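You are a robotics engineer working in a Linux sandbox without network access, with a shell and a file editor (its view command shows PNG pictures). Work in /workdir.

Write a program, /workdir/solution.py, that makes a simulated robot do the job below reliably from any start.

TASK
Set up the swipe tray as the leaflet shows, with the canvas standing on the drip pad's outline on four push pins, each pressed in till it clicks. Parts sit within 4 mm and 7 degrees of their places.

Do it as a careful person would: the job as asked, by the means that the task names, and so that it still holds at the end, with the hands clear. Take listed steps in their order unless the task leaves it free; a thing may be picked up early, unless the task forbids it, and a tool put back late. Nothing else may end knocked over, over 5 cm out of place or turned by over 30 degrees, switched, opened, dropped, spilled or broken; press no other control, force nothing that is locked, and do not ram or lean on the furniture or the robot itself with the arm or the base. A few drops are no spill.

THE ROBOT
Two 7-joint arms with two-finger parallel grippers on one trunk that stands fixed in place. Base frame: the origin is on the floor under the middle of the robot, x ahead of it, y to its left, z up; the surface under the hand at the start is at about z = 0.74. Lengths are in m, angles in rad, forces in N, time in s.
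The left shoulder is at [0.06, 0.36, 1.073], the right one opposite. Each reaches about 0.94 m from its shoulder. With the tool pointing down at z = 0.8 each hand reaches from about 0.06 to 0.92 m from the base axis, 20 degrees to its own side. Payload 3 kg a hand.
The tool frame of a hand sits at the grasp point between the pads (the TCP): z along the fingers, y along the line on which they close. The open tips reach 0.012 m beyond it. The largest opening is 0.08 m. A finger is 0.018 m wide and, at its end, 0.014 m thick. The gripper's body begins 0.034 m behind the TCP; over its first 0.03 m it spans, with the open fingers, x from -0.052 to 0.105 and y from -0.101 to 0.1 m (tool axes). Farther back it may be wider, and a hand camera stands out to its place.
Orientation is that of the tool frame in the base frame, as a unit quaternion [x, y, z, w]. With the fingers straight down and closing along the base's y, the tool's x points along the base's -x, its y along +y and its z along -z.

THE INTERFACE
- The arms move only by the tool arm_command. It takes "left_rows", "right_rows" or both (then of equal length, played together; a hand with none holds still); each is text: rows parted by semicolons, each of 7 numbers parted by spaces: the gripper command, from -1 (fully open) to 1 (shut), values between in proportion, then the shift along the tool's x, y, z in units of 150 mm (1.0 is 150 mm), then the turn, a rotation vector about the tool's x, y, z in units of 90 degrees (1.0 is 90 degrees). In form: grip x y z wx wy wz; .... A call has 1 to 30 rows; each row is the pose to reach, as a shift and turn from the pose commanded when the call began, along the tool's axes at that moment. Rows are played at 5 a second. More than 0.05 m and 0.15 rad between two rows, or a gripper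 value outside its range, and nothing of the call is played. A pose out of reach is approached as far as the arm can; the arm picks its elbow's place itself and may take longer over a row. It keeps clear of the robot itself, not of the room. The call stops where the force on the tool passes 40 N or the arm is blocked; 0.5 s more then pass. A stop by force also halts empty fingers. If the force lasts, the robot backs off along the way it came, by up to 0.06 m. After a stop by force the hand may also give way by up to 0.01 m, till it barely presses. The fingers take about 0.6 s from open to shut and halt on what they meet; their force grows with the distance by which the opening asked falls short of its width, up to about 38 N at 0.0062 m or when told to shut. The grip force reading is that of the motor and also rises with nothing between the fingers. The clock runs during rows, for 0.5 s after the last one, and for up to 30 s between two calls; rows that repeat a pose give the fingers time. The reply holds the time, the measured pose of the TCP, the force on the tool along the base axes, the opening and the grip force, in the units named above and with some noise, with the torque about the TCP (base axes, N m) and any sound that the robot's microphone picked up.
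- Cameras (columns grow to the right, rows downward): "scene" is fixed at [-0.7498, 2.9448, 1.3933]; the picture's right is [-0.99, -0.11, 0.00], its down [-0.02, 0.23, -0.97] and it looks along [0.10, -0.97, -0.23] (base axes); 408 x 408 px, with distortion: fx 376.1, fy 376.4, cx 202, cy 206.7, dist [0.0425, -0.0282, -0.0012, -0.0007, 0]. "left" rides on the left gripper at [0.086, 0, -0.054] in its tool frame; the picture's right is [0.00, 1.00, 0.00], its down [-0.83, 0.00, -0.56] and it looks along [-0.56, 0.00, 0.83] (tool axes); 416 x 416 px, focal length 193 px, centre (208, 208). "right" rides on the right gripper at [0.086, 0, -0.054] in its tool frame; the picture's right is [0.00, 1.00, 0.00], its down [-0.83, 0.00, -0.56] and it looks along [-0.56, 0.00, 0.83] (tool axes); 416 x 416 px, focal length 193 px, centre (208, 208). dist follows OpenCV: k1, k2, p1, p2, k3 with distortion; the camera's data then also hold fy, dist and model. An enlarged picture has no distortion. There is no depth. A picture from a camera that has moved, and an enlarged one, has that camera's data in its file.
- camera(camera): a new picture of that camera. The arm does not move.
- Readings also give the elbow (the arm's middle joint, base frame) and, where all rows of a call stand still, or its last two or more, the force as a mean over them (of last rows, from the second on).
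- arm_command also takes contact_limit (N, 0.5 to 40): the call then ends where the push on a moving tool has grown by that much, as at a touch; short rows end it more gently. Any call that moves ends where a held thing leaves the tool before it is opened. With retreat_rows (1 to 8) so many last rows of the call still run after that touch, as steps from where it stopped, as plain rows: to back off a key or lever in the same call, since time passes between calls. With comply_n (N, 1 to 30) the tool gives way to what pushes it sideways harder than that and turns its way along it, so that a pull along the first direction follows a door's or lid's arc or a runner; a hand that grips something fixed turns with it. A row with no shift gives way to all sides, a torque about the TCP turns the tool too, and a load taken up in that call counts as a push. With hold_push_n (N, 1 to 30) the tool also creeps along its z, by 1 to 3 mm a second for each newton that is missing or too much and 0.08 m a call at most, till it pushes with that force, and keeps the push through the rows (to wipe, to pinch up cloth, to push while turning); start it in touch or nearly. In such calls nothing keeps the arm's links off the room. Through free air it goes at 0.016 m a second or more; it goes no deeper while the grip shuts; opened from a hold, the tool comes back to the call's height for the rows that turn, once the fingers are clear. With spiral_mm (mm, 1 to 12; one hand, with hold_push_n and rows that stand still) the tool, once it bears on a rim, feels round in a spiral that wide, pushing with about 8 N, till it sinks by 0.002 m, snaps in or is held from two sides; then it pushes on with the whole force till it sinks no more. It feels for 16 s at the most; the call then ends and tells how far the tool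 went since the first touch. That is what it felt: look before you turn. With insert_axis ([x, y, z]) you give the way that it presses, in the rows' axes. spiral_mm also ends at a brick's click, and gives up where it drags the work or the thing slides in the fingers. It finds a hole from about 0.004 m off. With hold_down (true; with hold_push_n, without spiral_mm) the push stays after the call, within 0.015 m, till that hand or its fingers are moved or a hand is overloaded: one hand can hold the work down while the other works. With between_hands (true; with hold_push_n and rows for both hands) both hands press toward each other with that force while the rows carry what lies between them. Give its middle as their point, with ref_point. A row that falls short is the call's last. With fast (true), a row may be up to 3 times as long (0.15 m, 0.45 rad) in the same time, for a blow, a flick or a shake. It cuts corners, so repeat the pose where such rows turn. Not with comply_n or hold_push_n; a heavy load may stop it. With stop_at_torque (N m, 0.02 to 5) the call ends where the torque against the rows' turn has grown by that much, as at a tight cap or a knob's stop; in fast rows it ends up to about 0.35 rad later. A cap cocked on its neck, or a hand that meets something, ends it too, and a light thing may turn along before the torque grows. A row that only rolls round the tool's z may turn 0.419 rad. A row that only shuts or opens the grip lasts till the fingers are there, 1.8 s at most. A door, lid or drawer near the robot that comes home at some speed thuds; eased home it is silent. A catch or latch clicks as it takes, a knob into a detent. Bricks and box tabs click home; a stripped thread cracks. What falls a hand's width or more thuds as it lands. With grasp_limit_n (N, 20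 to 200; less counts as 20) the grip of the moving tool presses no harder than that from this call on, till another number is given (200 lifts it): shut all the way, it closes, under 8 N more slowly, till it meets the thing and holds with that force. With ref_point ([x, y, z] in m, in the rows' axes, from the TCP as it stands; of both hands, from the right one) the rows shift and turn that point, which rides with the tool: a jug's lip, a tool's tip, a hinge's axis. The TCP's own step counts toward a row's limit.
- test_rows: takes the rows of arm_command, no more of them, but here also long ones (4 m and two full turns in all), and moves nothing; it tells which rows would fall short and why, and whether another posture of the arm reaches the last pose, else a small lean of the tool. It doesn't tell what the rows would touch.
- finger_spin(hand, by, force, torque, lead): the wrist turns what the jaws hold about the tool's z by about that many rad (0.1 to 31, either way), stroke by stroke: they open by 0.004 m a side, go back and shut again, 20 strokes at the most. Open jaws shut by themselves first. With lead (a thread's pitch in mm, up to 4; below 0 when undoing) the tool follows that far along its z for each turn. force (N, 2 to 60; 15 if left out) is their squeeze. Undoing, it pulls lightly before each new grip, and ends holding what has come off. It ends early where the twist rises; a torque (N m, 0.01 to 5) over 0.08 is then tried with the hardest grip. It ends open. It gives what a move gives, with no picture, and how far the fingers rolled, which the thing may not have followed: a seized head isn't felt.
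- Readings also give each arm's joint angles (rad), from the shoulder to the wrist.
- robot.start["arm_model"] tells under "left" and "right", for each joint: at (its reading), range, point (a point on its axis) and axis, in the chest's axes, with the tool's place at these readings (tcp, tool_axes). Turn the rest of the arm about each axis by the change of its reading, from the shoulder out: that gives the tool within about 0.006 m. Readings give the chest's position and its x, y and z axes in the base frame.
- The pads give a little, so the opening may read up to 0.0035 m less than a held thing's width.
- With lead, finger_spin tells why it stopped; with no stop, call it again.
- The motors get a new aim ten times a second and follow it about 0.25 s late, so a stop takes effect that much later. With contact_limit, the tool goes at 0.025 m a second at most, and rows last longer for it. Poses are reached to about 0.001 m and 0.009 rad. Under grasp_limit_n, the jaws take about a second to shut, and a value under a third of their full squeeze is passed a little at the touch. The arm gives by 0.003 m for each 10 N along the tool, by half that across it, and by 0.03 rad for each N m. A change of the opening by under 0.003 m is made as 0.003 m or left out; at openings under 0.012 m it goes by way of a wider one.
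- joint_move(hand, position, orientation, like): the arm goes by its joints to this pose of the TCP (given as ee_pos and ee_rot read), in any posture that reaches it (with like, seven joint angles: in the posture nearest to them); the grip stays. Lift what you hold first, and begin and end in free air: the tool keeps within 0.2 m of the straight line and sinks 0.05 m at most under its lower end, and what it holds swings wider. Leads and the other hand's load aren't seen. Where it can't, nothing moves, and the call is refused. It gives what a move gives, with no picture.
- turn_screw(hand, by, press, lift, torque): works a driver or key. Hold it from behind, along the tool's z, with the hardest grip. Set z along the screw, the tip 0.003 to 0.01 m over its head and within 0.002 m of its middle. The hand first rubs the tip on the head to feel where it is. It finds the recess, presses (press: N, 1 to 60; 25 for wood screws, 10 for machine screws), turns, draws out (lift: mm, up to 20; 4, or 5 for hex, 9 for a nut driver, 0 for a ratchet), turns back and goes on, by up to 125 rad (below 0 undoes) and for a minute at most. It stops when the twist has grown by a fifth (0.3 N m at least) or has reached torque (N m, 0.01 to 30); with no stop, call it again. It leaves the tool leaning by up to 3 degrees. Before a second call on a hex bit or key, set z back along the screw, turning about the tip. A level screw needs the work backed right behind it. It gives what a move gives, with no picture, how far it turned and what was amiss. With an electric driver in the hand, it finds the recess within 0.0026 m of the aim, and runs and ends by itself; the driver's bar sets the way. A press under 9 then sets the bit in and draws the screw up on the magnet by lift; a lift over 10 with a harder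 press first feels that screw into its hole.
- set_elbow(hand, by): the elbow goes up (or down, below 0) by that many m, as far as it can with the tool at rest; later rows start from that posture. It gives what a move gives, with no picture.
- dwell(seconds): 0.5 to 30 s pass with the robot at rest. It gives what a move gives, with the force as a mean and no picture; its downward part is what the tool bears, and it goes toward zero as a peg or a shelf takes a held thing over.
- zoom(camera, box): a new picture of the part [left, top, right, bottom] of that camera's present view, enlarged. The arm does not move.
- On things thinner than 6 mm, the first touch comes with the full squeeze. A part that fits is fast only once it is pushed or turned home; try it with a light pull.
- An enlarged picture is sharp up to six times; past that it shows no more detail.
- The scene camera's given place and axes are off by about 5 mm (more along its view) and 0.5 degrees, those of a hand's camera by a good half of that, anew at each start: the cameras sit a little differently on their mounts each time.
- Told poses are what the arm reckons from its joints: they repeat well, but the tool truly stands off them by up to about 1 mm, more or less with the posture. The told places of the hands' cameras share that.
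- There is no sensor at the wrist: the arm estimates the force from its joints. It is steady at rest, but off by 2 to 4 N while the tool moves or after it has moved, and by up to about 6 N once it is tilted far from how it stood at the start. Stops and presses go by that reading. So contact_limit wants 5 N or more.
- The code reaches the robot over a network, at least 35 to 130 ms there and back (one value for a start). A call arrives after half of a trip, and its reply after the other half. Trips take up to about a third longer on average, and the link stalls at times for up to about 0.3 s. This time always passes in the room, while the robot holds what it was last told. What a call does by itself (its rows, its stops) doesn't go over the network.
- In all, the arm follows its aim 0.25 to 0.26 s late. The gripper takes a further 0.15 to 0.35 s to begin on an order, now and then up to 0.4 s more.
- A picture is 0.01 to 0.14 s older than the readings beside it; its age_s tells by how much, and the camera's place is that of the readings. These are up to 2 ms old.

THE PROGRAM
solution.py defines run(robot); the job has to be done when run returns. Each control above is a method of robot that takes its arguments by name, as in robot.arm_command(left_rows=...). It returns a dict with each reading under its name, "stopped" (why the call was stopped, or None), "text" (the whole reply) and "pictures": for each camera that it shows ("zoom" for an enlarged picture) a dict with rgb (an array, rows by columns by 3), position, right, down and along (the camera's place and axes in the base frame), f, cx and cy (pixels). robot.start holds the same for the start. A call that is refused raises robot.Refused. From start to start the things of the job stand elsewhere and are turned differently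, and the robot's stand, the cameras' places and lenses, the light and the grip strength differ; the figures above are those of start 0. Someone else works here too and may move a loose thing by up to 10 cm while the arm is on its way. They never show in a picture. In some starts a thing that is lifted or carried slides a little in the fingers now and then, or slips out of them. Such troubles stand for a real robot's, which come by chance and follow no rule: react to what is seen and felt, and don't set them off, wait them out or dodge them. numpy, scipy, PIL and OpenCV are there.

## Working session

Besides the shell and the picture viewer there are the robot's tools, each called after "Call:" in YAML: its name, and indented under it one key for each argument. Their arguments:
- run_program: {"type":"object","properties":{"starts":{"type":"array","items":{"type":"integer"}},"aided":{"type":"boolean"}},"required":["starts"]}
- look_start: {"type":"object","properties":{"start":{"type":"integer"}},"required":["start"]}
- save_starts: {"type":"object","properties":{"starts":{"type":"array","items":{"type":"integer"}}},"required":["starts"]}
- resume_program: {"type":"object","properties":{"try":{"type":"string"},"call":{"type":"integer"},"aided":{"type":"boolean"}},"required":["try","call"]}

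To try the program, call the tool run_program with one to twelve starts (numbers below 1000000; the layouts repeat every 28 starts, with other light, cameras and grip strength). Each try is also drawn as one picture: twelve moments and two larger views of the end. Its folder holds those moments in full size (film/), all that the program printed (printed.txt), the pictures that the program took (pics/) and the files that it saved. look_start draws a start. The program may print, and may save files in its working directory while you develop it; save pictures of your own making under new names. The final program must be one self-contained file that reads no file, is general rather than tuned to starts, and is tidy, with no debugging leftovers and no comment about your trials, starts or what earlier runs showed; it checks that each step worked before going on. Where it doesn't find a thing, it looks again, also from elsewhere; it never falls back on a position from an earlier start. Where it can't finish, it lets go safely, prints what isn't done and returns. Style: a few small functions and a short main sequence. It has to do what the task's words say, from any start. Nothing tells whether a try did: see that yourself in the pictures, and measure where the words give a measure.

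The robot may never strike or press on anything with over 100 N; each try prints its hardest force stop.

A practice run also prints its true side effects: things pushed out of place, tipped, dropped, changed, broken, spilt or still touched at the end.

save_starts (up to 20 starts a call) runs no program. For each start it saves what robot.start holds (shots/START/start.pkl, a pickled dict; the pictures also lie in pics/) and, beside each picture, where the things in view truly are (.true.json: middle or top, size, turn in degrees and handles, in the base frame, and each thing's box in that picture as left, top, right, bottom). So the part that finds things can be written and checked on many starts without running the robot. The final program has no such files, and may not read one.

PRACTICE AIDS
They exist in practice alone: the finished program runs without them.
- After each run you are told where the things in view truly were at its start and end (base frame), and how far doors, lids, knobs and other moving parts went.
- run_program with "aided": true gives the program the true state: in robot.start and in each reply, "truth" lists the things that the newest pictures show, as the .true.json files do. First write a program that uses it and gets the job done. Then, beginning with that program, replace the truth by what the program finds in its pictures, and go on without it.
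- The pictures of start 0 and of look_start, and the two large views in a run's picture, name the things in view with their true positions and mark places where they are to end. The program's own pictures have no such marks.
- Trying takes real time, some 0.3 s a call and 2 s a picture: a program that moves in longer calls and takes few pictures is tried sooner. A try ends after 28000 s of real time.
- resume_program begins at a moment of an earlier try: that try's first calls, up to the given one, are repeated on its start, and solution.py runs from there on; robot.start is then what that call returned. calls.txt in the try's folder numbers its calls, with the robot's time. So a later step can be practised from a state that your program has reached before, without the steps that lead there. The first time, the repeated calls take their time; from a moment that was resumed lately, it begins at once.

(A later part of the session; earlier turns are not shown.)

View /tmp/a.png

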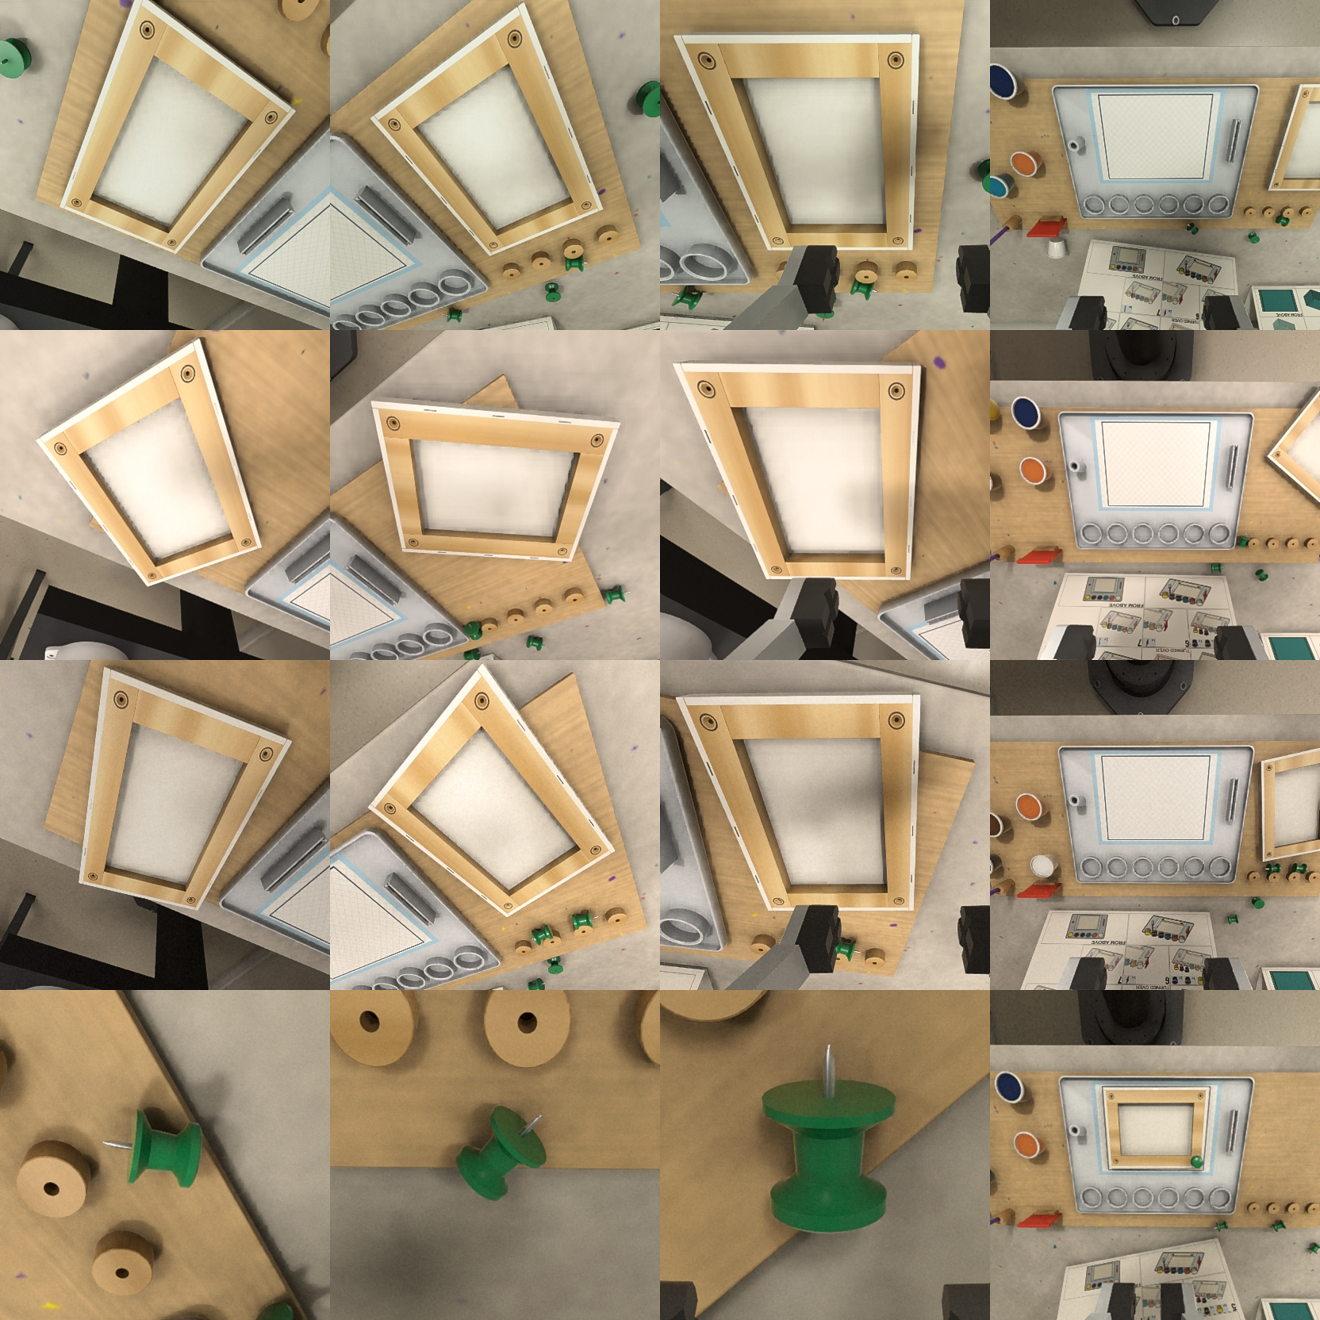

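Call:
run_program:
  starts: [220,221,222,223,224,226,227,232,233,235,238,247]
  aided: false

```text
start 220: the program ran to its end; ended at 1263 s after 647 calls; force stops 0; side effects: none; picture: runs/048_start220/film.png
truly, at the start (base frame, m): small blank canvas middle [0.482, 0.235, 0.757], turned 75.0 degrees; white paint pot middle [0.64, -0.345, 0.771], turned -90.0 degrees; copper paint pot middle [0.534, -0.404, 0.771], turned 75.0 degrees; teal paint pot middle [0.628, -0.467, 0.771], turned -121.0 degrees; navy paint pot middle [0.458, -0.322, 0.771], turned 21.0 degrees; umber paint pot middle [0.527, -0.544, 0.761], turned -172.0 degrees; yellow paint pot middle [0.433, -0.441, 0.771], turned -163.0 degrees; swipe card middle [0.717, -0.35, 0.787], turned 0.0 degrees; dotting stylus middle [0.714, -0.446, 0.814], turned -90.0 degrees; giant push pin middle [0.78, 0.255, 0.756], turned 8.0 degrees; giant push pin middle [0.685, 0.174, 0.761], turned 74.0 degrees; giant push pin middle [0.626, 0.241, 0.761], turned -136.0 degrees; giant push pin middle [0.731, 0.341, 0.752], turned 105.0 degrees; swipe tray middle [0.57, -0.085, 0.773], turned -90.0 degrees; swipe board middle [0.585, -0.085, 0.767], turned -90.0 degrees; swipe tray leaflet middle [0.88, -0.047, 0.873], turned -87.0 degrees
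truly, at the end (base frame, m): small blank canvas middle [0.527, -0.086, 0.785], turned 90.0 degrees; white paint pot middle [0.67, 0.064, 0.775], turned -105.0 degrees; copper paint pot middle [0.671, 0.006, 0.775], turned 61.0 degrees; teal paint pot middle [0.671, -0.056, 0.775], turned -106.0 degrees; navy paint pot middle [0.671, -0.115, 0.775], turned 22.0 degrees; umber paint pot middle [0.672, -0.176, 0.775], turned 78.0 degrees; yellow paint pot middle [0.67, -0.235, 0.775], turned -148.0 degrees; swipe card middle [0.526, 0.071, 0.791], turned -90.0 degrees; dotting stylus middle [0.527, -0.245, 0.818], turned -73.0 degrees; giant push pin middle [0.588, -0.172, 0.77], turned -105.0 degrees; giant push pin middle [0.466, -0.172, 0.769], turned 73.0 degrees; giant push pin middle [0.588, 0.001, 0.769], turned -137.0 degrees; giant push pin middle [0.466, 0.001, 0.77], turned 118.0 degrees
The swipe tray is set up.

start 221: the program ran to its end; ended at 1327 s after 680 calls; force stops 0; side effects: none; picture: runs/048_start221/film.png
truly, at the start (base frame, m): small blank canvas middle [0.467, 0.333, 0.757], turned 149.0 degrees; white paint pot middle [0.477, -0.492, 0.761], turned 47.0 degrees; copper paint pot middle [0.505, -0.295, 0.771], turned -90.0 degrees; teal paint pot middle [0.588, -0.492, 0.761], turned -4.0 degrees; navy paint pot middle [0.42, -0.295, 0.771], turned -90.0 degrees; umber paint pot middle [0.601, -0.289, 0.771], turned 156.0 degrees; yellow paint pot middle [0.54, -0.381, 0.771], turned 176.0 degrees; swipe card middle [0.667, -0.3, 0.787], turned 0.0 degrees; dotting stylus middle [0.664, -0.396, 0.814], turned -90.0 degrees; giant push pin middle [0.689, 0.302, 0.761], turned 0.0 degrees; giant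 push pin middle [0.689, 0.13, 0.761], turned -3.0 degrees; giant push pin middle [0.672, 0.231, 0.761], turned -101.0 degrees; giant push pin middle [0.641, 0.175, 0.762], turned -115.0 degrees; swipe tray middle [0.52, -0.035, 0.773], turned -90.0 degrees; swipe board middle [0.535, -0.035, 0.767], turned -90.0 degrees; swipe tray leaflet middle [0.866, -0.047, 0.873], turned -75.0 degrees
truly, at the end (base frame, m): small blank canvas middle [0.476, -0.036, 0.785], turned 90.0 degrees; white paint pot middle [0.621, 0.114, 0.775], turned -56.0 degrees; copper paint pot middle [0.621, 0.055, 0.775], turned -120.0 degrees; teal paint pot middle [0.621, -0.007, 0.775], turned 176.0 degrees; navy paint pot middle [0.62, -0.065, 0.775], turned -119.0 degrees; umber paint pot middle [0.622, -0.125, 0.775], turned 141.0 degrees; yellow paint pot middle [0.62, -0.185, 0.775], turned 176.0 degrees; swipe card middle [0.477, 0.122, 0.791], turned 90.0 degrees; dotting stylus middle [0.476, -0.192, 0.818], turned -74.0 degrees; giant push pin middle [0.415, 0.05, 0.77], turned 44.0 degrees; giant push pin middle [0.416, -0.123, 0.769], turned 60.0 degrees; giant push pin middle [0.537, 0.051, 0.769], turned -104.0 degrees; giant push pin middle [0.538, -0.122, 0.77], turned -135.0 degrees
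The swipe tray is set up.

start 222: the program ran to its end; ended at 1351 s after 670 calls; force stops 0; side effects: none; picture: runs/048_start222/film.png
truly, at the start (base frame, m): small blank canvas middle [0.49, 0.27, 0.757], turned 0.0 degrees; white paint pot middle [0.59, -0.295, 0.771], turned -90.0 degrees; copper paint pot middle [0.51, -0.375, 0.771], turned 68.0 degrees; teal paint pot middle [0.64, -0.494, 0.761], turned 174.0 degrees; navy paint pot middle [0.427, -0.28, 0.771], turned 95.0 degrees; umber paint pot middle [0.507, -0.495, 0.762], turned 160.0 degrees; yellow paint pot middle [0.426, -0.44, 0.771], turned 132.0 degrees; swipe card middle [0.667, -0.3, 0.787], turned 0.0 degrees; dotting stylus middle [0.664, -0.396, 0.814], turned -90.0 degrees; giant push pin middle [0.734, 0.345, 0.752], turned -30.0 degrees; giant push pin middle [0.683, 0.196, 0.761], turned 180.0 degrees; giant push pin middle [0.716, 0.302, 0.756], turned 48.0 degrees; giant push pin middle [0.505, 0.444, 0.752], turned -19.0 degrees; swipe tray middle [0.52, -0.035, 0.773], turned -90.0 degrees; swipe board middle [0.535, -0.035, 0.767], turned -90.0 degrees; swipe tray leaflet middle [0.847, -0.012, 0.873], turned -88.0 degrees
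truly, at the end (base frame, m): small blank canvas middle [0.479, -0.036, 0.785], turned 90.0 degrees; white paint pot middle [0.621, 0.115, 0.775], turned -90.0 degrees; copper paint pot middle [0.622, 0.056, 0.775], turned 53.0 degrees; teal paint pot middle [0.621, -0.005, 0.775], turned -3.0 degrees; navy paint pot middle [0.621, -0.065, 0.775], turned 80.0 degrees; umber paint pot middle [0.621, -0.126, 0.775], turned -26.0 degrees; yellow paint pot middle [0.622, -0.185, 0.775], turned 118.0 degrees; swipe card middle [0.477, 0.123, 0.791], turned -90.0 degrees; dotting stylus middle [0.476, -0.194, 0.818], turned -74.0 degrees; giant push pin middle [0.417, 0.05, 0.769], turned -76.0 degrees; giant push pin middle [0.539, 0.051, 0.77], turned -104.0 degrees; giant push pin middle [0.54, -0.122, 0.769], turned -53.0 degrees; giant push pin middle [0.418, -0.122, 0.77], turned -106.0 degrees
The swipe tray is set up.

start 223: the program ran to its end; ended at 1233 s after 609 calls; force stops 0; side effects: none; picture: runs/048_start223/film.png
truly, at the start (base frame, m): small blank canvas middle [0.511, 0.255, 0.757], turned 91.0 degrees; white paint pot middle [0.59, -0.345, 0.771], turned -90.0 degrees; copper paint pot middle [0.494, -0.35, 0.771], turned -78.0 degrees; teal paint pot middle [0.581, -0.465, 0.771], turned -141.0 degrees; navy paint pot middle [0.413, -0.367, 0.771], turned -131.0 degrees; umber paint pot middle [0.505, -0.44, 0.771], turned -90.0 degrees; yellow paint pot middle [0.414, -0.546, 0.762], turned -170.0 degrees; swipe card middle [0.667, -0.35, 0.787], turned 0.0 degrees; dotting stylus middle [0.664, -0.446, 0.814], turned -90.0 degrees; giant push pin middle [0.625, 0.205, 0.762], turned -153.0 degrees;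 giant push pin middle [0.783, 0.196, 0.752], turned 38.0 degrees; giant push pin middle [0.677, 0.222, 0.761], turned 42.0 degrees; giant push pin middle [0.645, 0.149, 0.768], turned -90.0 degrees; swipe tray middle [0.52, -0.085, 0.773], turned -90.0 degrees; swipe board middle [0.535, -0.085, 0.767], turned -90.0 degrees; swipe tray leaflet middle [0.863, -0.048, 0.873], turned -82.0 degrees
truly, at the end (base frame, m): small blank canvas middle [0.477, -0.086, 0.785], turned 90.0 degrees; white paint pot middle [0.621, 0.065, 0.775], turned -120.0 degrees; copper paint pot middle [0.622, 0.005, 0.775], turned -108.0 degrees; teal paint pot middle [0.622, -0.055, 0.775], turned 159.0 degrees; navy paint pot middle [0.621, -0.116, 0.775], turned -146.0 degrees; umber paint pot middle [0.622, -0.175, 0.775], turned -90.0 degrees; yellow paint pot middle [0.621, -0.235, 0.775], turned 55.0 degrees; swipe card middle [0.479, 0.075, 0.791], turned 90.0 degrees; dotting stylus middle [0.48, -0.244, 0.818], turned -73.0 degrees; giant push pin middle [0.416, -0.172, 0.77], turned 60.0 degrees; giant push pin middle [0.538, 0.001, 0.77], turned -122.0 degrees; giant push pin middle [0.538, -0.172, 0.769], turned -2.0 degrees; giant push pin middle [0.416, 0.001, 0.769], turned -90.0 degrees
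The swipe tray is set up.

start 224: the program ran to its end; ended at 1348 s after 681 calls; force stops 0; side effects: none; picture: runs/048_start224/film.png
truly, at the start (base frame, m): small blank canvas middle [0.49, 0.27, 0.757], turned 0.0 degrees; white paint pot middle [0.516, -0.283, 0.771], turned 25.0 degrees; copper paint pot middle [0.749, -0.365, 0.761], turned 46.0 degrees; teal paint pot middle [0.608, -0.362, 0.771], turned -77.0 degrees; navy paint pot middle [0.398, -0.299, 0.771], turned -76.0 degrees; umber paint pot middle [0.519, -0.419, 0.771], turned 114.0 degrees; yellow paint pot middle [0.398, -0.486, 0.761], turned -161.0 degrees; swipe card middle [0.667, -0.3, 0.787], turned 0.0 degrees; dotting stylus middle [0.665, -0.396, 0.814], turned -90.0 degrees; giant push pin middle [0.512, 0.399, 0.752], turned 14.0 degrees; giant push pin middle [0.653, 0.423, 0.752], turned 70.0 degrees; giant push pin middle [0.671, 0.253, 0.761], turned -122.0 degrees; giant push pin middle [0.719, 0.332, 0.756], turned -25.0 degrees; swipe tray middle [0.52, -0.035, 0.773], turned -90.0 degrees; swipe board middle [0.535, -0.035, 0.767], turned -90.0 degrees; swipe tray leaflet middle [0.869, -0.048, 0.873], turned -91.0 degrees
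truly, at the end (base frame, m): small blank canvas middle [0.476, -0.035, 0.785], turned 90.0 degrees; white paint pot middle [0.621, 0.115, 0.775], turned 25.0 degrees; copper paint pot middle [0.621, 0.055, 0.775], turned 147.0 degrees; teal paint pot middle [0.621, -0.005, 0.775], turned -18.0 degrees; navy paint pot middle [0.621, -0.064, 0.775], turned -136.0 degrees; umber paint pot middle [0.621, -0.125, 0.775], turned 100.0 degrees; yellow paint pot middle [0.621, -0.185, 0.775], turned 56.0 degrees; swipe card middle [0.476, 0.124, 0.791], turned -90.0 degrees; dotting stylus middle [0.476, -0.194, 0.818], turned -60.0 degrees; giant push pin middle [0.416, -0.122, 0.77], turned 74.0 degrees; giant push pin middle [0.537, 0.052, 0.77], turned 75.0 degrees; giant push pin middle [0.415, 0.051, 0.769], turned 16.0 degrees; giant push pin middle [0.538, -0.121, 0.769], turned 61.0 degrees
The swipe tray is set up.

start 226: the program ran to its end; ended at 1441 s after 738 calls; force stops 0; side effects: none; picture: runs/048_start226/film.png
truly, at the start (base frame, m): small blank canvas middle [0.43, 0.257, 0.757], turned 177.0 degrees; white paint pot middle [0.553, -0.274, 0.771], turned -72.0 degrees; copper paint pot middle [0.455, -0.295, 0.771], turned -90.0 degrees; teal paint pot middle [0.512, -0.364, 0.771], turned -172.0 degrees; navy paint pot middle [0.37, -0.295, 0.771], turned -90.0 degrees; umber paint pot middle [0.501, -0.495, 0.761], turned 174.0 degrees; yellow paint pot middle [0.423, -0.397, 0.771], turned 106.0 degrees; swipe card middle [0.617, -0.3, 0.787], turned 0.0 degrees; dotting stylus middle [0.614, -0.396, 0.814], turned -90.0 degrees; giant push pin middle [0.701, 0.261, 0.752], turned 10.0 degrees; giant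 push pin middle [0.568, 0.316, 0.761], turned -35.0 degrees; giant push pin middle [0.673, 0.021, 0.752], turned 1.0 degrees; giant push pin middle [0.633, 0.331, 0.761], turned 173.0 degrees; swipe tray middle [0.47, -0.035, 0.773], turned -90.0 degrees; swipe board middle [0.485, -0.035, 0.767], turned -90.0 degrees; swipe tray leaflet middle [0.82, -0.046, 0.873], turned -92.0 degrees
truly, at the end (base frame, m): small blank canvas middle [0.427, -0.035, 0.785], turned 90.0 degrees; white paint pot middle [0.57, 0.115, 0.775], turned -132.0 degrees; copper paint pot middle [0.57, 0.055, 0.775], turned -135.0 degrees; teal paint pot middle [0.571, -0.005, 0.775], turned -156.0 degrees; navy paint pot middle [0.572, -0.066, 0.775], turned -150.0 degrees; umber paint pot middle [0.572, -0.124, 0.775], turned 58.0 degrees; yellow paint pot middle [0.573, -0.185, 0.775], turned 107.0 degrees; swipe card middle [0.427, 0.124, 0.791], turned 90.0 degrees; dotting stylus middle [0.428, -0.192, 0.818], turned -74.0 degrees; giant push pin middle [0.366, -0.122, 0.77], turned -121.0 degrees; giant push pin middle [0.488, -0.121, 0.769], turned 91.0 degrees; giant push pin middle [0.366, 0.051, 0.769], turned -54.0 degrees; giant push pin middle [0.488, 0.052, 0.77], turned 149.0 degrees
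The swipe tray is set up.

start 227: the program ran to its end; ended at 1289 s after 637 calls; force stops 0; side effects: none; picture: runs/048_start227/film.png
truly, at the start (base frame, m): small blank canvas middle [0.371, 0.348, 0.757], turned -100.0 degrees; white paint pot middle [0.49, -0.295, 0.771], turned -90.0 degrees; copper paint pot middle [0.485, -0.387, 0.771], turned 61.0 degrees; teal paint pot middle [0.583, -0.492, 0.761], turned 8.0 degrees; navy paint pot middle [0.388, -0.28, 0.771], turned -91.0 degrees; umber paint pot middle [0.401, -0.345, 0.771], turned -2.0 degrees; yellow paint pot middle [0.32, -0.339, 0.771], turned -76.0 degrees; swipe card middle [0.567, -0.3, 0.787], turned 0.0 degrees; dotting stylus middle [0.564, -0.396, 0.814], turned -90.0 degrees; giant push pin middle [0.65, 0.123, 0.752], turned 164.0 degrees; giant push pin middle [0.601, 0.412, 0.752], turned 3.0 degrees; giant push pin middle [0.477, 0.447, 0.752], turned 144.0 degrees; giant push pin middle [0.641, 0.266, 0.752], turned 23.0 degrees; swipe tray leaflet middle [0.772, -0.074, 0.873], turned -102.0 degrees; swipe board middle [0.435, -0.035, 0.767], turned -90.0 degrees; swipe tray middle [0.42, -0.035, 0.773], turned -90.0 degrees
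truly, at the end (base frame, m): small blank canvas middle [0.377, -0.036, 0.785], turned -90.0 degrees; white paint pot middle [0.521, 0.114, 0.775], turned -120.0 degrees; copper paint pot middle [0.522, 0.055, 0.775], turned 116.0 degrees; teal paint pot middle [0.521, -0.006, 0.775], turned -102.0 degrees; navy paint pot middle [0.521, -0.066, 0.775], turned -91.0 degrees; umber paint pot middle [0.521, -0.126, 0.775], turned -32.0 degrees; yellow paint pot middle [0.52, -0.186, 0.775], turned -167.0 degrees; swipe card middle [0.378, 0.121, 0.791], turned 90.0 degrees; dotting stylus middle [0.38, -0.194, 0.818], turned -63.0 degrees; giant push pin middle [0.438, -0.123, 0.77], turned 16.0 degrees; giant push pin middle [0.316, -0.123, 0.769], turned 136.0 degrees; giant push pin middle [0.315, 0.05, 0.77], turned 86.0 degrees; giant push pin middle [0.437, 0.05, 0.769], turned -76.0 degrees
The swipe tray is set up.

start 232: the program ran to its end; ended at 1343 s after 685 calls; force stops 0; side effects: none; picture: runs/048_start232/film.png
truly, at the start (base frame, m): small blank canvas middle [0.56, 0.288, 0.757], turned -169.0 degrees; white paint pot middle [0.69, -0.295, 0.771], turned -90.0 degrees; copper paint pot middle [0.592, -0.337, 0.771], turned 169.0 degrees; teal paint pot middle [0.69, -0.432, 0.771], turned -91.0 degrees; navy paint pot middle [0.49, -0.295, 0.771], turned -120.0 degrees; umber paint pot middle [0.609, -0.426, 0.771], turned -163.0 degrees; yellow paint pot middle [0.526, -0.496, 0.762], turned 157.0 degrees; swipe card middle [0.767, -0.3, 0.787], turned 0.0 degrees; dotting stylus middle [0.764, -0.396, 0.814], turned -90.0 degrees; giant push pin middle [0.745, 0.34, 0.768], turned -90.0 degrees; giant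 push pin middle [0.782, 0.243, 0.761], turned -169.0 degrees; giant push pin middle [0.81, 0.377, 0.754], turned 46.0 degrees; giant push pin middle [0.72, 0.236, 0.761], turned 158.0 degrees; swipe tray middle [0.62, -0.035, 0.773], turned -90.0 degrees; swipe board middle [0.635, -0.035, 0.767], turned -90.0 degrees
truly, at the end (base frame, m): small blank canvas middle [0.578, -0.036, 0.785], turned 90.0 degrees; white paint pot middle [0.721, 0.114, 0.775], turned -45.0 degrees; copper paint pot middle [0.722, 0.054, 0.775], turned 154.0 degrees; teal paint pot middle [0.721, -0.006, 0.775], turned -106.0 degrees; navy paint pot middle [0.722, -0.066, 0.775], turned -150.0 degrees; umber paint pot middle [0.723, -0.126, 0.775], turned -178.0 degrees; yellow paint pot middle [0.722, -0.187, 0.775], turned -55.0 degrees; swipe card middle [0.578, 0.12, 0.791], turned -90.0 degrees; dotting stylus middle [0.577, -0.193, 0.818], turned -104.0 degrees; giant push pin middle [0.516, 0.05, 0.769], turned -60.0 degrees; giant push pin middle [0.517, -0.122, 0.77], turned 31.0 degrees; giant push pin middle [0.638, 0.051, 0.769], turned 165.0 degrees; giant push pin middle [0.639, -0.122, 0.769], turned 91.0 degrees
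Trying again: the yellow pot is not where it was.
Trying again: the yellow pot is not where it was.
The swipe tray is set up.

start 233: the program ran to its end; ended at 1607 s after 808 calls; force stops 0; side effects: none; picture: runs/048_start233/film.png
truly, at the start (base frame, m): small blank canvas middle [0.405, 0.428, 0.757], turned 62.0 degrees; white paint pot middle [0.503, -0.261, 0.771], turned 75.0 degrees; copper paint pot middle [0.405, -0.245, 0.771], turned -90.0 degrees; teal paint pot middle [0.515, -0.387, 0.771], turned 106.0 degrees; navy paint pot middle [0.329, -0.447, 0.761], turned -5.0 degrees; umber paint pot middle [0.427, -0.441, 0.761], turned 2.0 degrees; yellow paint pot middle [0.297, -0.32, 0.771], turned -50.0 degrees; swipe card middle [0.567, -0.25, 0.787], turned 0.0 degrees; dotting stylus middle [0.564, -0.346, 0.814], turned -90.0 degrees; giant push pin middle [0.411, 0.277, 0.761], turned 142.0 degrees; giant push pin middle [0.596, 0.313, 0.761], turned -23.0 degrees; giant push pin middle [0.348, 0.236, 0.761], turned -32.0 degrees; giant push pin middle [0.649, 0.153, 0.752], turned 110.0 degrees; swipe tray leaflet middle [0.759, -0.012, 0.873], turned -91.0 degrees; swipe tray middle [0.42, 0.015, 0.773], turned -90.0 degrees; swipe board middle [0.435, 0.015, 0.767], turned -90.0 degrees
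truly, at the end (base frame, m): small blank canvas middle [0.38, 0.014, 0.785], turned 90.0 degrees; white paint pot middle [0.522, 0.164, 0.775], turned -14.0 degrees; copper paint pot middle [0.522, 0.105, 0.775], turned -124.0 degrees; teal paint pot middle [0.522, 0.044, 0.775], turned 91.0 degrees; navy paint pot middle [0.522, -0.016, 0.775], turned -139.0 degrees; umber paint pot middle [0.522, -0.076, 0.775], turned -139.0 degrees; yellow paint pot middle [0.522, -0.136, 0.775], turned -139.0 degrees; swipe card middle [0.377, 0.172, 0.791], turned 90.0 degrees; dotting stylus middle [0.377, -0.142, 0.818], turned -74.0 degrees; giant push pin middle [0.44, 0.101, 0.769], turned 30.0 degrees; giant push pin middle [0.318, 0.1, 0.77], turned 58.0 degrees; giant push pin middle [0.319, -0.073, 0.769], turned 76.0 degrees; giant push pin middle [0.441, -0.072, 0.77], turned -135.0 degrees
Trying again: the pin has slipped out.
Trying again: the pin has slipped out.
Trying again: the fingers missed the copper pot.
Trying again: the card has slipped out.
Trying again: the card has slipped out.
The swipe tray is set up.

start 235: the program ran to its end; ended at 1300 s after 680 calls; force stops 0; side effects: none; picture: runs/048_start235/film.png
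truly, at the start (base frame, m): small blank canvas middle [0.427, 0.319, 0.757], turned -91.0 degrees; white paint pot middle [0.59, -0.295, 0.771], turned -90.0 degrees; copper paint pot middle [0.489, -0.319, 0.771], turned 0.0 degrees; teal paint pot middle [0.573, -0.383, 0.771], turned 66.0 degrees; navy paint pot middle [0.372, -0.315, 0.771], turned 64.0 degrees; umber paint pot middle [0.487, -0.442, 0.771], turned 14.0 degrees; yellow paint pot middle [0.42, -0.39, 0.771], turned -90.0 degrees; swipe card middle [0.667, -0.3, 0.787], turned 0.0 degrees; dotting stylus middle [0.664, -0.396, 0.814], turned -90.0 degrees; giant push pin middle [0.617, 0.412, 0.756], turned 96.0 degrees; giant push pin middle [0.679, 0.345, 0.761], turned 62.0 degrees; giant push pin middle [0.686, 0.111, 0.761], turned -144.0 degrees; giant push pin middle [0.773, 0.205, 0.752], turned 129.0 degrees; swipe tray middle [0.52, -0.035, 0.773], turned -90.0 degrees; swipe board middle [0.535, -0.035, 0.767], turned -90.0 degrees; swipe tray leaflet middle [0.864, -0.059, 0.873], turned -92.0 degrees
truly, at the end (base frame, m): small blank canvas middle [0.478, -0.034, 0.786], turned -90.0 degrees; white paint pot middle [0.62, 0.115, 0.775], turned -120.0 degrees; copper paint pot middle [0.621, 0.055, 0.775], turned 0.0 degrees; teal paint pot middle [0.621, -0.006, 0.775], turned 81.0 degrees; navy paint pot middle [0.621, -0.065, 0.775], turned 4.0 degrees; umber paint pot middle [0.62, -0.125, 0.775], turned -1.0 degrees; yellow paint pot middle [0.622, -0.185, 0.775], turned -105.0 degrees; swipe card middle [0.477, 0.124, 0.791], turned -90.0 degrees; dotting stylus middle [0.479, -0.194, 0.818], turned -74.0 degrees; giant push pin middle [0.538, 0.053, 0.769], turned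 -89.0 degrees; giant push pin middle [0.417, -0.121, 0.769], turned 59.0 degrees; giant push pin middle [0.539, -0.12, 0.77], turned 61.0 degrees; giant push pin middle [0.416, 0.052, 0.77], turned 45.0 degrees
Trying again: something has been moved.
The swipe tray is set up.

start 238: the program ran to its end; ended at 1373 s after 685 calls; force stops 0; side effects: none; picture: runs/048_start238/film.png
truly, at the start (base frame, m): small blank canvas middle [0.44, 0.42, 0.757], turned 0.0 degrees; white paint pot middle [0.466, -0.289, 0.771], turned 61.0 degrees; copper paint pot middle [0.471, -0.191, 0.771], turned 49.0 degrees; teal paint pot middle [0.609, -0.338, 0.762], turned 47.0 degrees; navy paint pot middle [0.323, -0.155, 0.771], turned 131.0 degrees; yellow paint pot middle [0.562, -0.172, 0.771], turned -89.0 degrees; swipe card middle [0.617, -0.15, 0.787], turned 0.0 degrees; dotting stylus middle [0.615, -0.246, 0.814], turned -90.0 degrees; giant push pin middle [0.586, 0.373, 0.761], turned -139.0 degrees; giant push pin middle [0.591, 0.572, 0.756], turned 60.0 degrees; giant push pin middle [0.57, 0.419, 0.761], turned 113.0 degrees; giant push pin middle [0.627, 0.342, 0.761], turned -136.0 degrees; swipe tray middle [0.47, 0.115, 0.773], turned -90.0 degrees; swipe board middle [0.485, 0.115, 0.767], turned -90.0 degrees; swipe tray leaflet middle [0.769, 0.108, 0.873], turned -91.0 degrees
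truly, at the end (base frame, m): small blank canvas middle [0.427, 0.113, 0.785], turned -90.0 degrees; white paint pot middle [0.572, 0.264, 0.775], turned -29.0 degrees; copper paint pot middle [0.57, 0.204, 0.775], turned 19.0 degrees; teal paint pot middle [0.57, 0.143, 0.775], turned -116.0 degrees; navy paint pot middle [0.571, 0.083, 0.775], turned 71.0 degrees; umber paint pot middle [0.572, 0.024, 0.775], turned 41.0 degrees; yellow paint pot middle [0.571, -0.035, 0.775], turned -150.0 degrees; swipe card middle [0.427, 0.273, 0.791], turned 90.0 degrees; dotting stylus middle [0.429, -0.045, 0.818], turned -72.0 degrees; giant push pin middle [0.488, 0.027, 0.77], turned -139.0 degrees; giant push pin middle [0.488, 0.2, 0.769], turned -121.0 degrees; giant push pin middle [0.366, 0.027, 0.769], turned 61.0 degrees; giant push pin middle [0.366, 0.2, 0.77], turned 14.0 degrees
The swipe tray is set up.

start 247: the program ran to its end; ended at 1297 s after 657 calls; force stops 0; side effects: none; picture: runs/048_start247/film.png
truly, at the start (base frame, m): small blank canvas middle [0.39, 0.37, 0.757], turned 0.0 degrees; white paint pot middle [0.49, -0.195, 0.771], turned -90.0 degrees; copper paint pot middle [0.376, -0.206, 0.771], turned 160.0 degrees; teal paint pot middle [0.49, -0.29, 0.771], turned -90.0 degrees; navy paint pot middle [0.279, -0.193, 0.771], turned 54.0 degrees; umber paint pot middle [0.572, -0.393, 0.761], turned 166.0 degrees; swipe card middle [0.567, -0.2, 0.787], turned 0.0 degrees; dotting stylus middle [0.564, -0.296, 0.814], turned -90.0 degrees; giant push pin middle [0.632, 0.244, 0.753], turned 78.0 degrees; giant push pin middle [0.422, 0.49, 0.754], turned 123.0 degrees; giant push pin middle [0.516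, 0.424, 0.761], turned 180.0 degrees; giant push pin middle [0.576, 0.333, 0.761], turned -58.0 degrees; swipe tray middle [0.42, 0.065, 0.773], turned -90.0 degrees; swipe board middle [0.435, 0.065, 0.767], turned -90.0 degrees; swipe tray leaflet middle [0.766, 0.065, 0.873], turned -99.0 degrees
truly, at the end (base frame, m): small blank canvas middle [0.378, 0.065, 0.785], turned -90.0 degrees; white paint pot middle [0.519, 0.215, 0.775], turned -135.0 degrees; copper paint pot middle [0.521, 0.155, 0.775], turned 100.0 degrees; teal paint pot middle [0.52, 0.096, 0.775], turned -60.0 degrees; navy paint pot middle [0.521, 0.035, 0.775], turned -5.0 degrees; umber paint pot middle [0.522, -0.025, 0.775], turned -26.0 degrees; yellow paint pot middle [0.521, -0.084, 0.775], turned 135.0 degrees; swipe card middle [0.379, 0.222, 0.791], turned 91.0 degrees; dotting stylus middle [0.377, -0.092, 0.818], turned -76.0 degrees; giant push pin middle [0.317, 0.152, 0.77], turned 134.0 degrees; giant push pin middle [0.439, -0.021, 0.77], turned 60.0 degrees; giant push pin middle [0.439, 0.152, 0.769], turned -75.0 degrees; giant push pin middle [0.317, -0.021, 0.769], turned 75.0 degrees
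The swipe tray is set up.
```

```bash
cd /workdir && cmp solution.py runs/048_start247/solution.py && cmp solution.py runs/047_start201/solution.py && echo same; cat runs/04[78]_*/printed.txt | sort | uniq -c | sort -rn; grep -l 'slipped' runs/04[78]_*/printed.txt | wc -l
```

```text
same
     24 The swipe tray is set up.
      4 Trying again: the pin has slipped out.
      4 Trying again: the card has slipped out.
      4 Trying again: something has been moved.
      2 Trying again: the yellow pot is not where it was.
      2 Trying again: the left hand was held up.
      1 Trying again: the teal pot has slipped out.
      1 Trying again: the pin cannot be put down as it is held.
      1 Trying again: the left arm finds no free way.
      1 Trying again: the fingers missed the copper pot.
      1 Trying again: the fingers missed the canvas.
      1 Trying again: the copper pot has slipped out.
5
```

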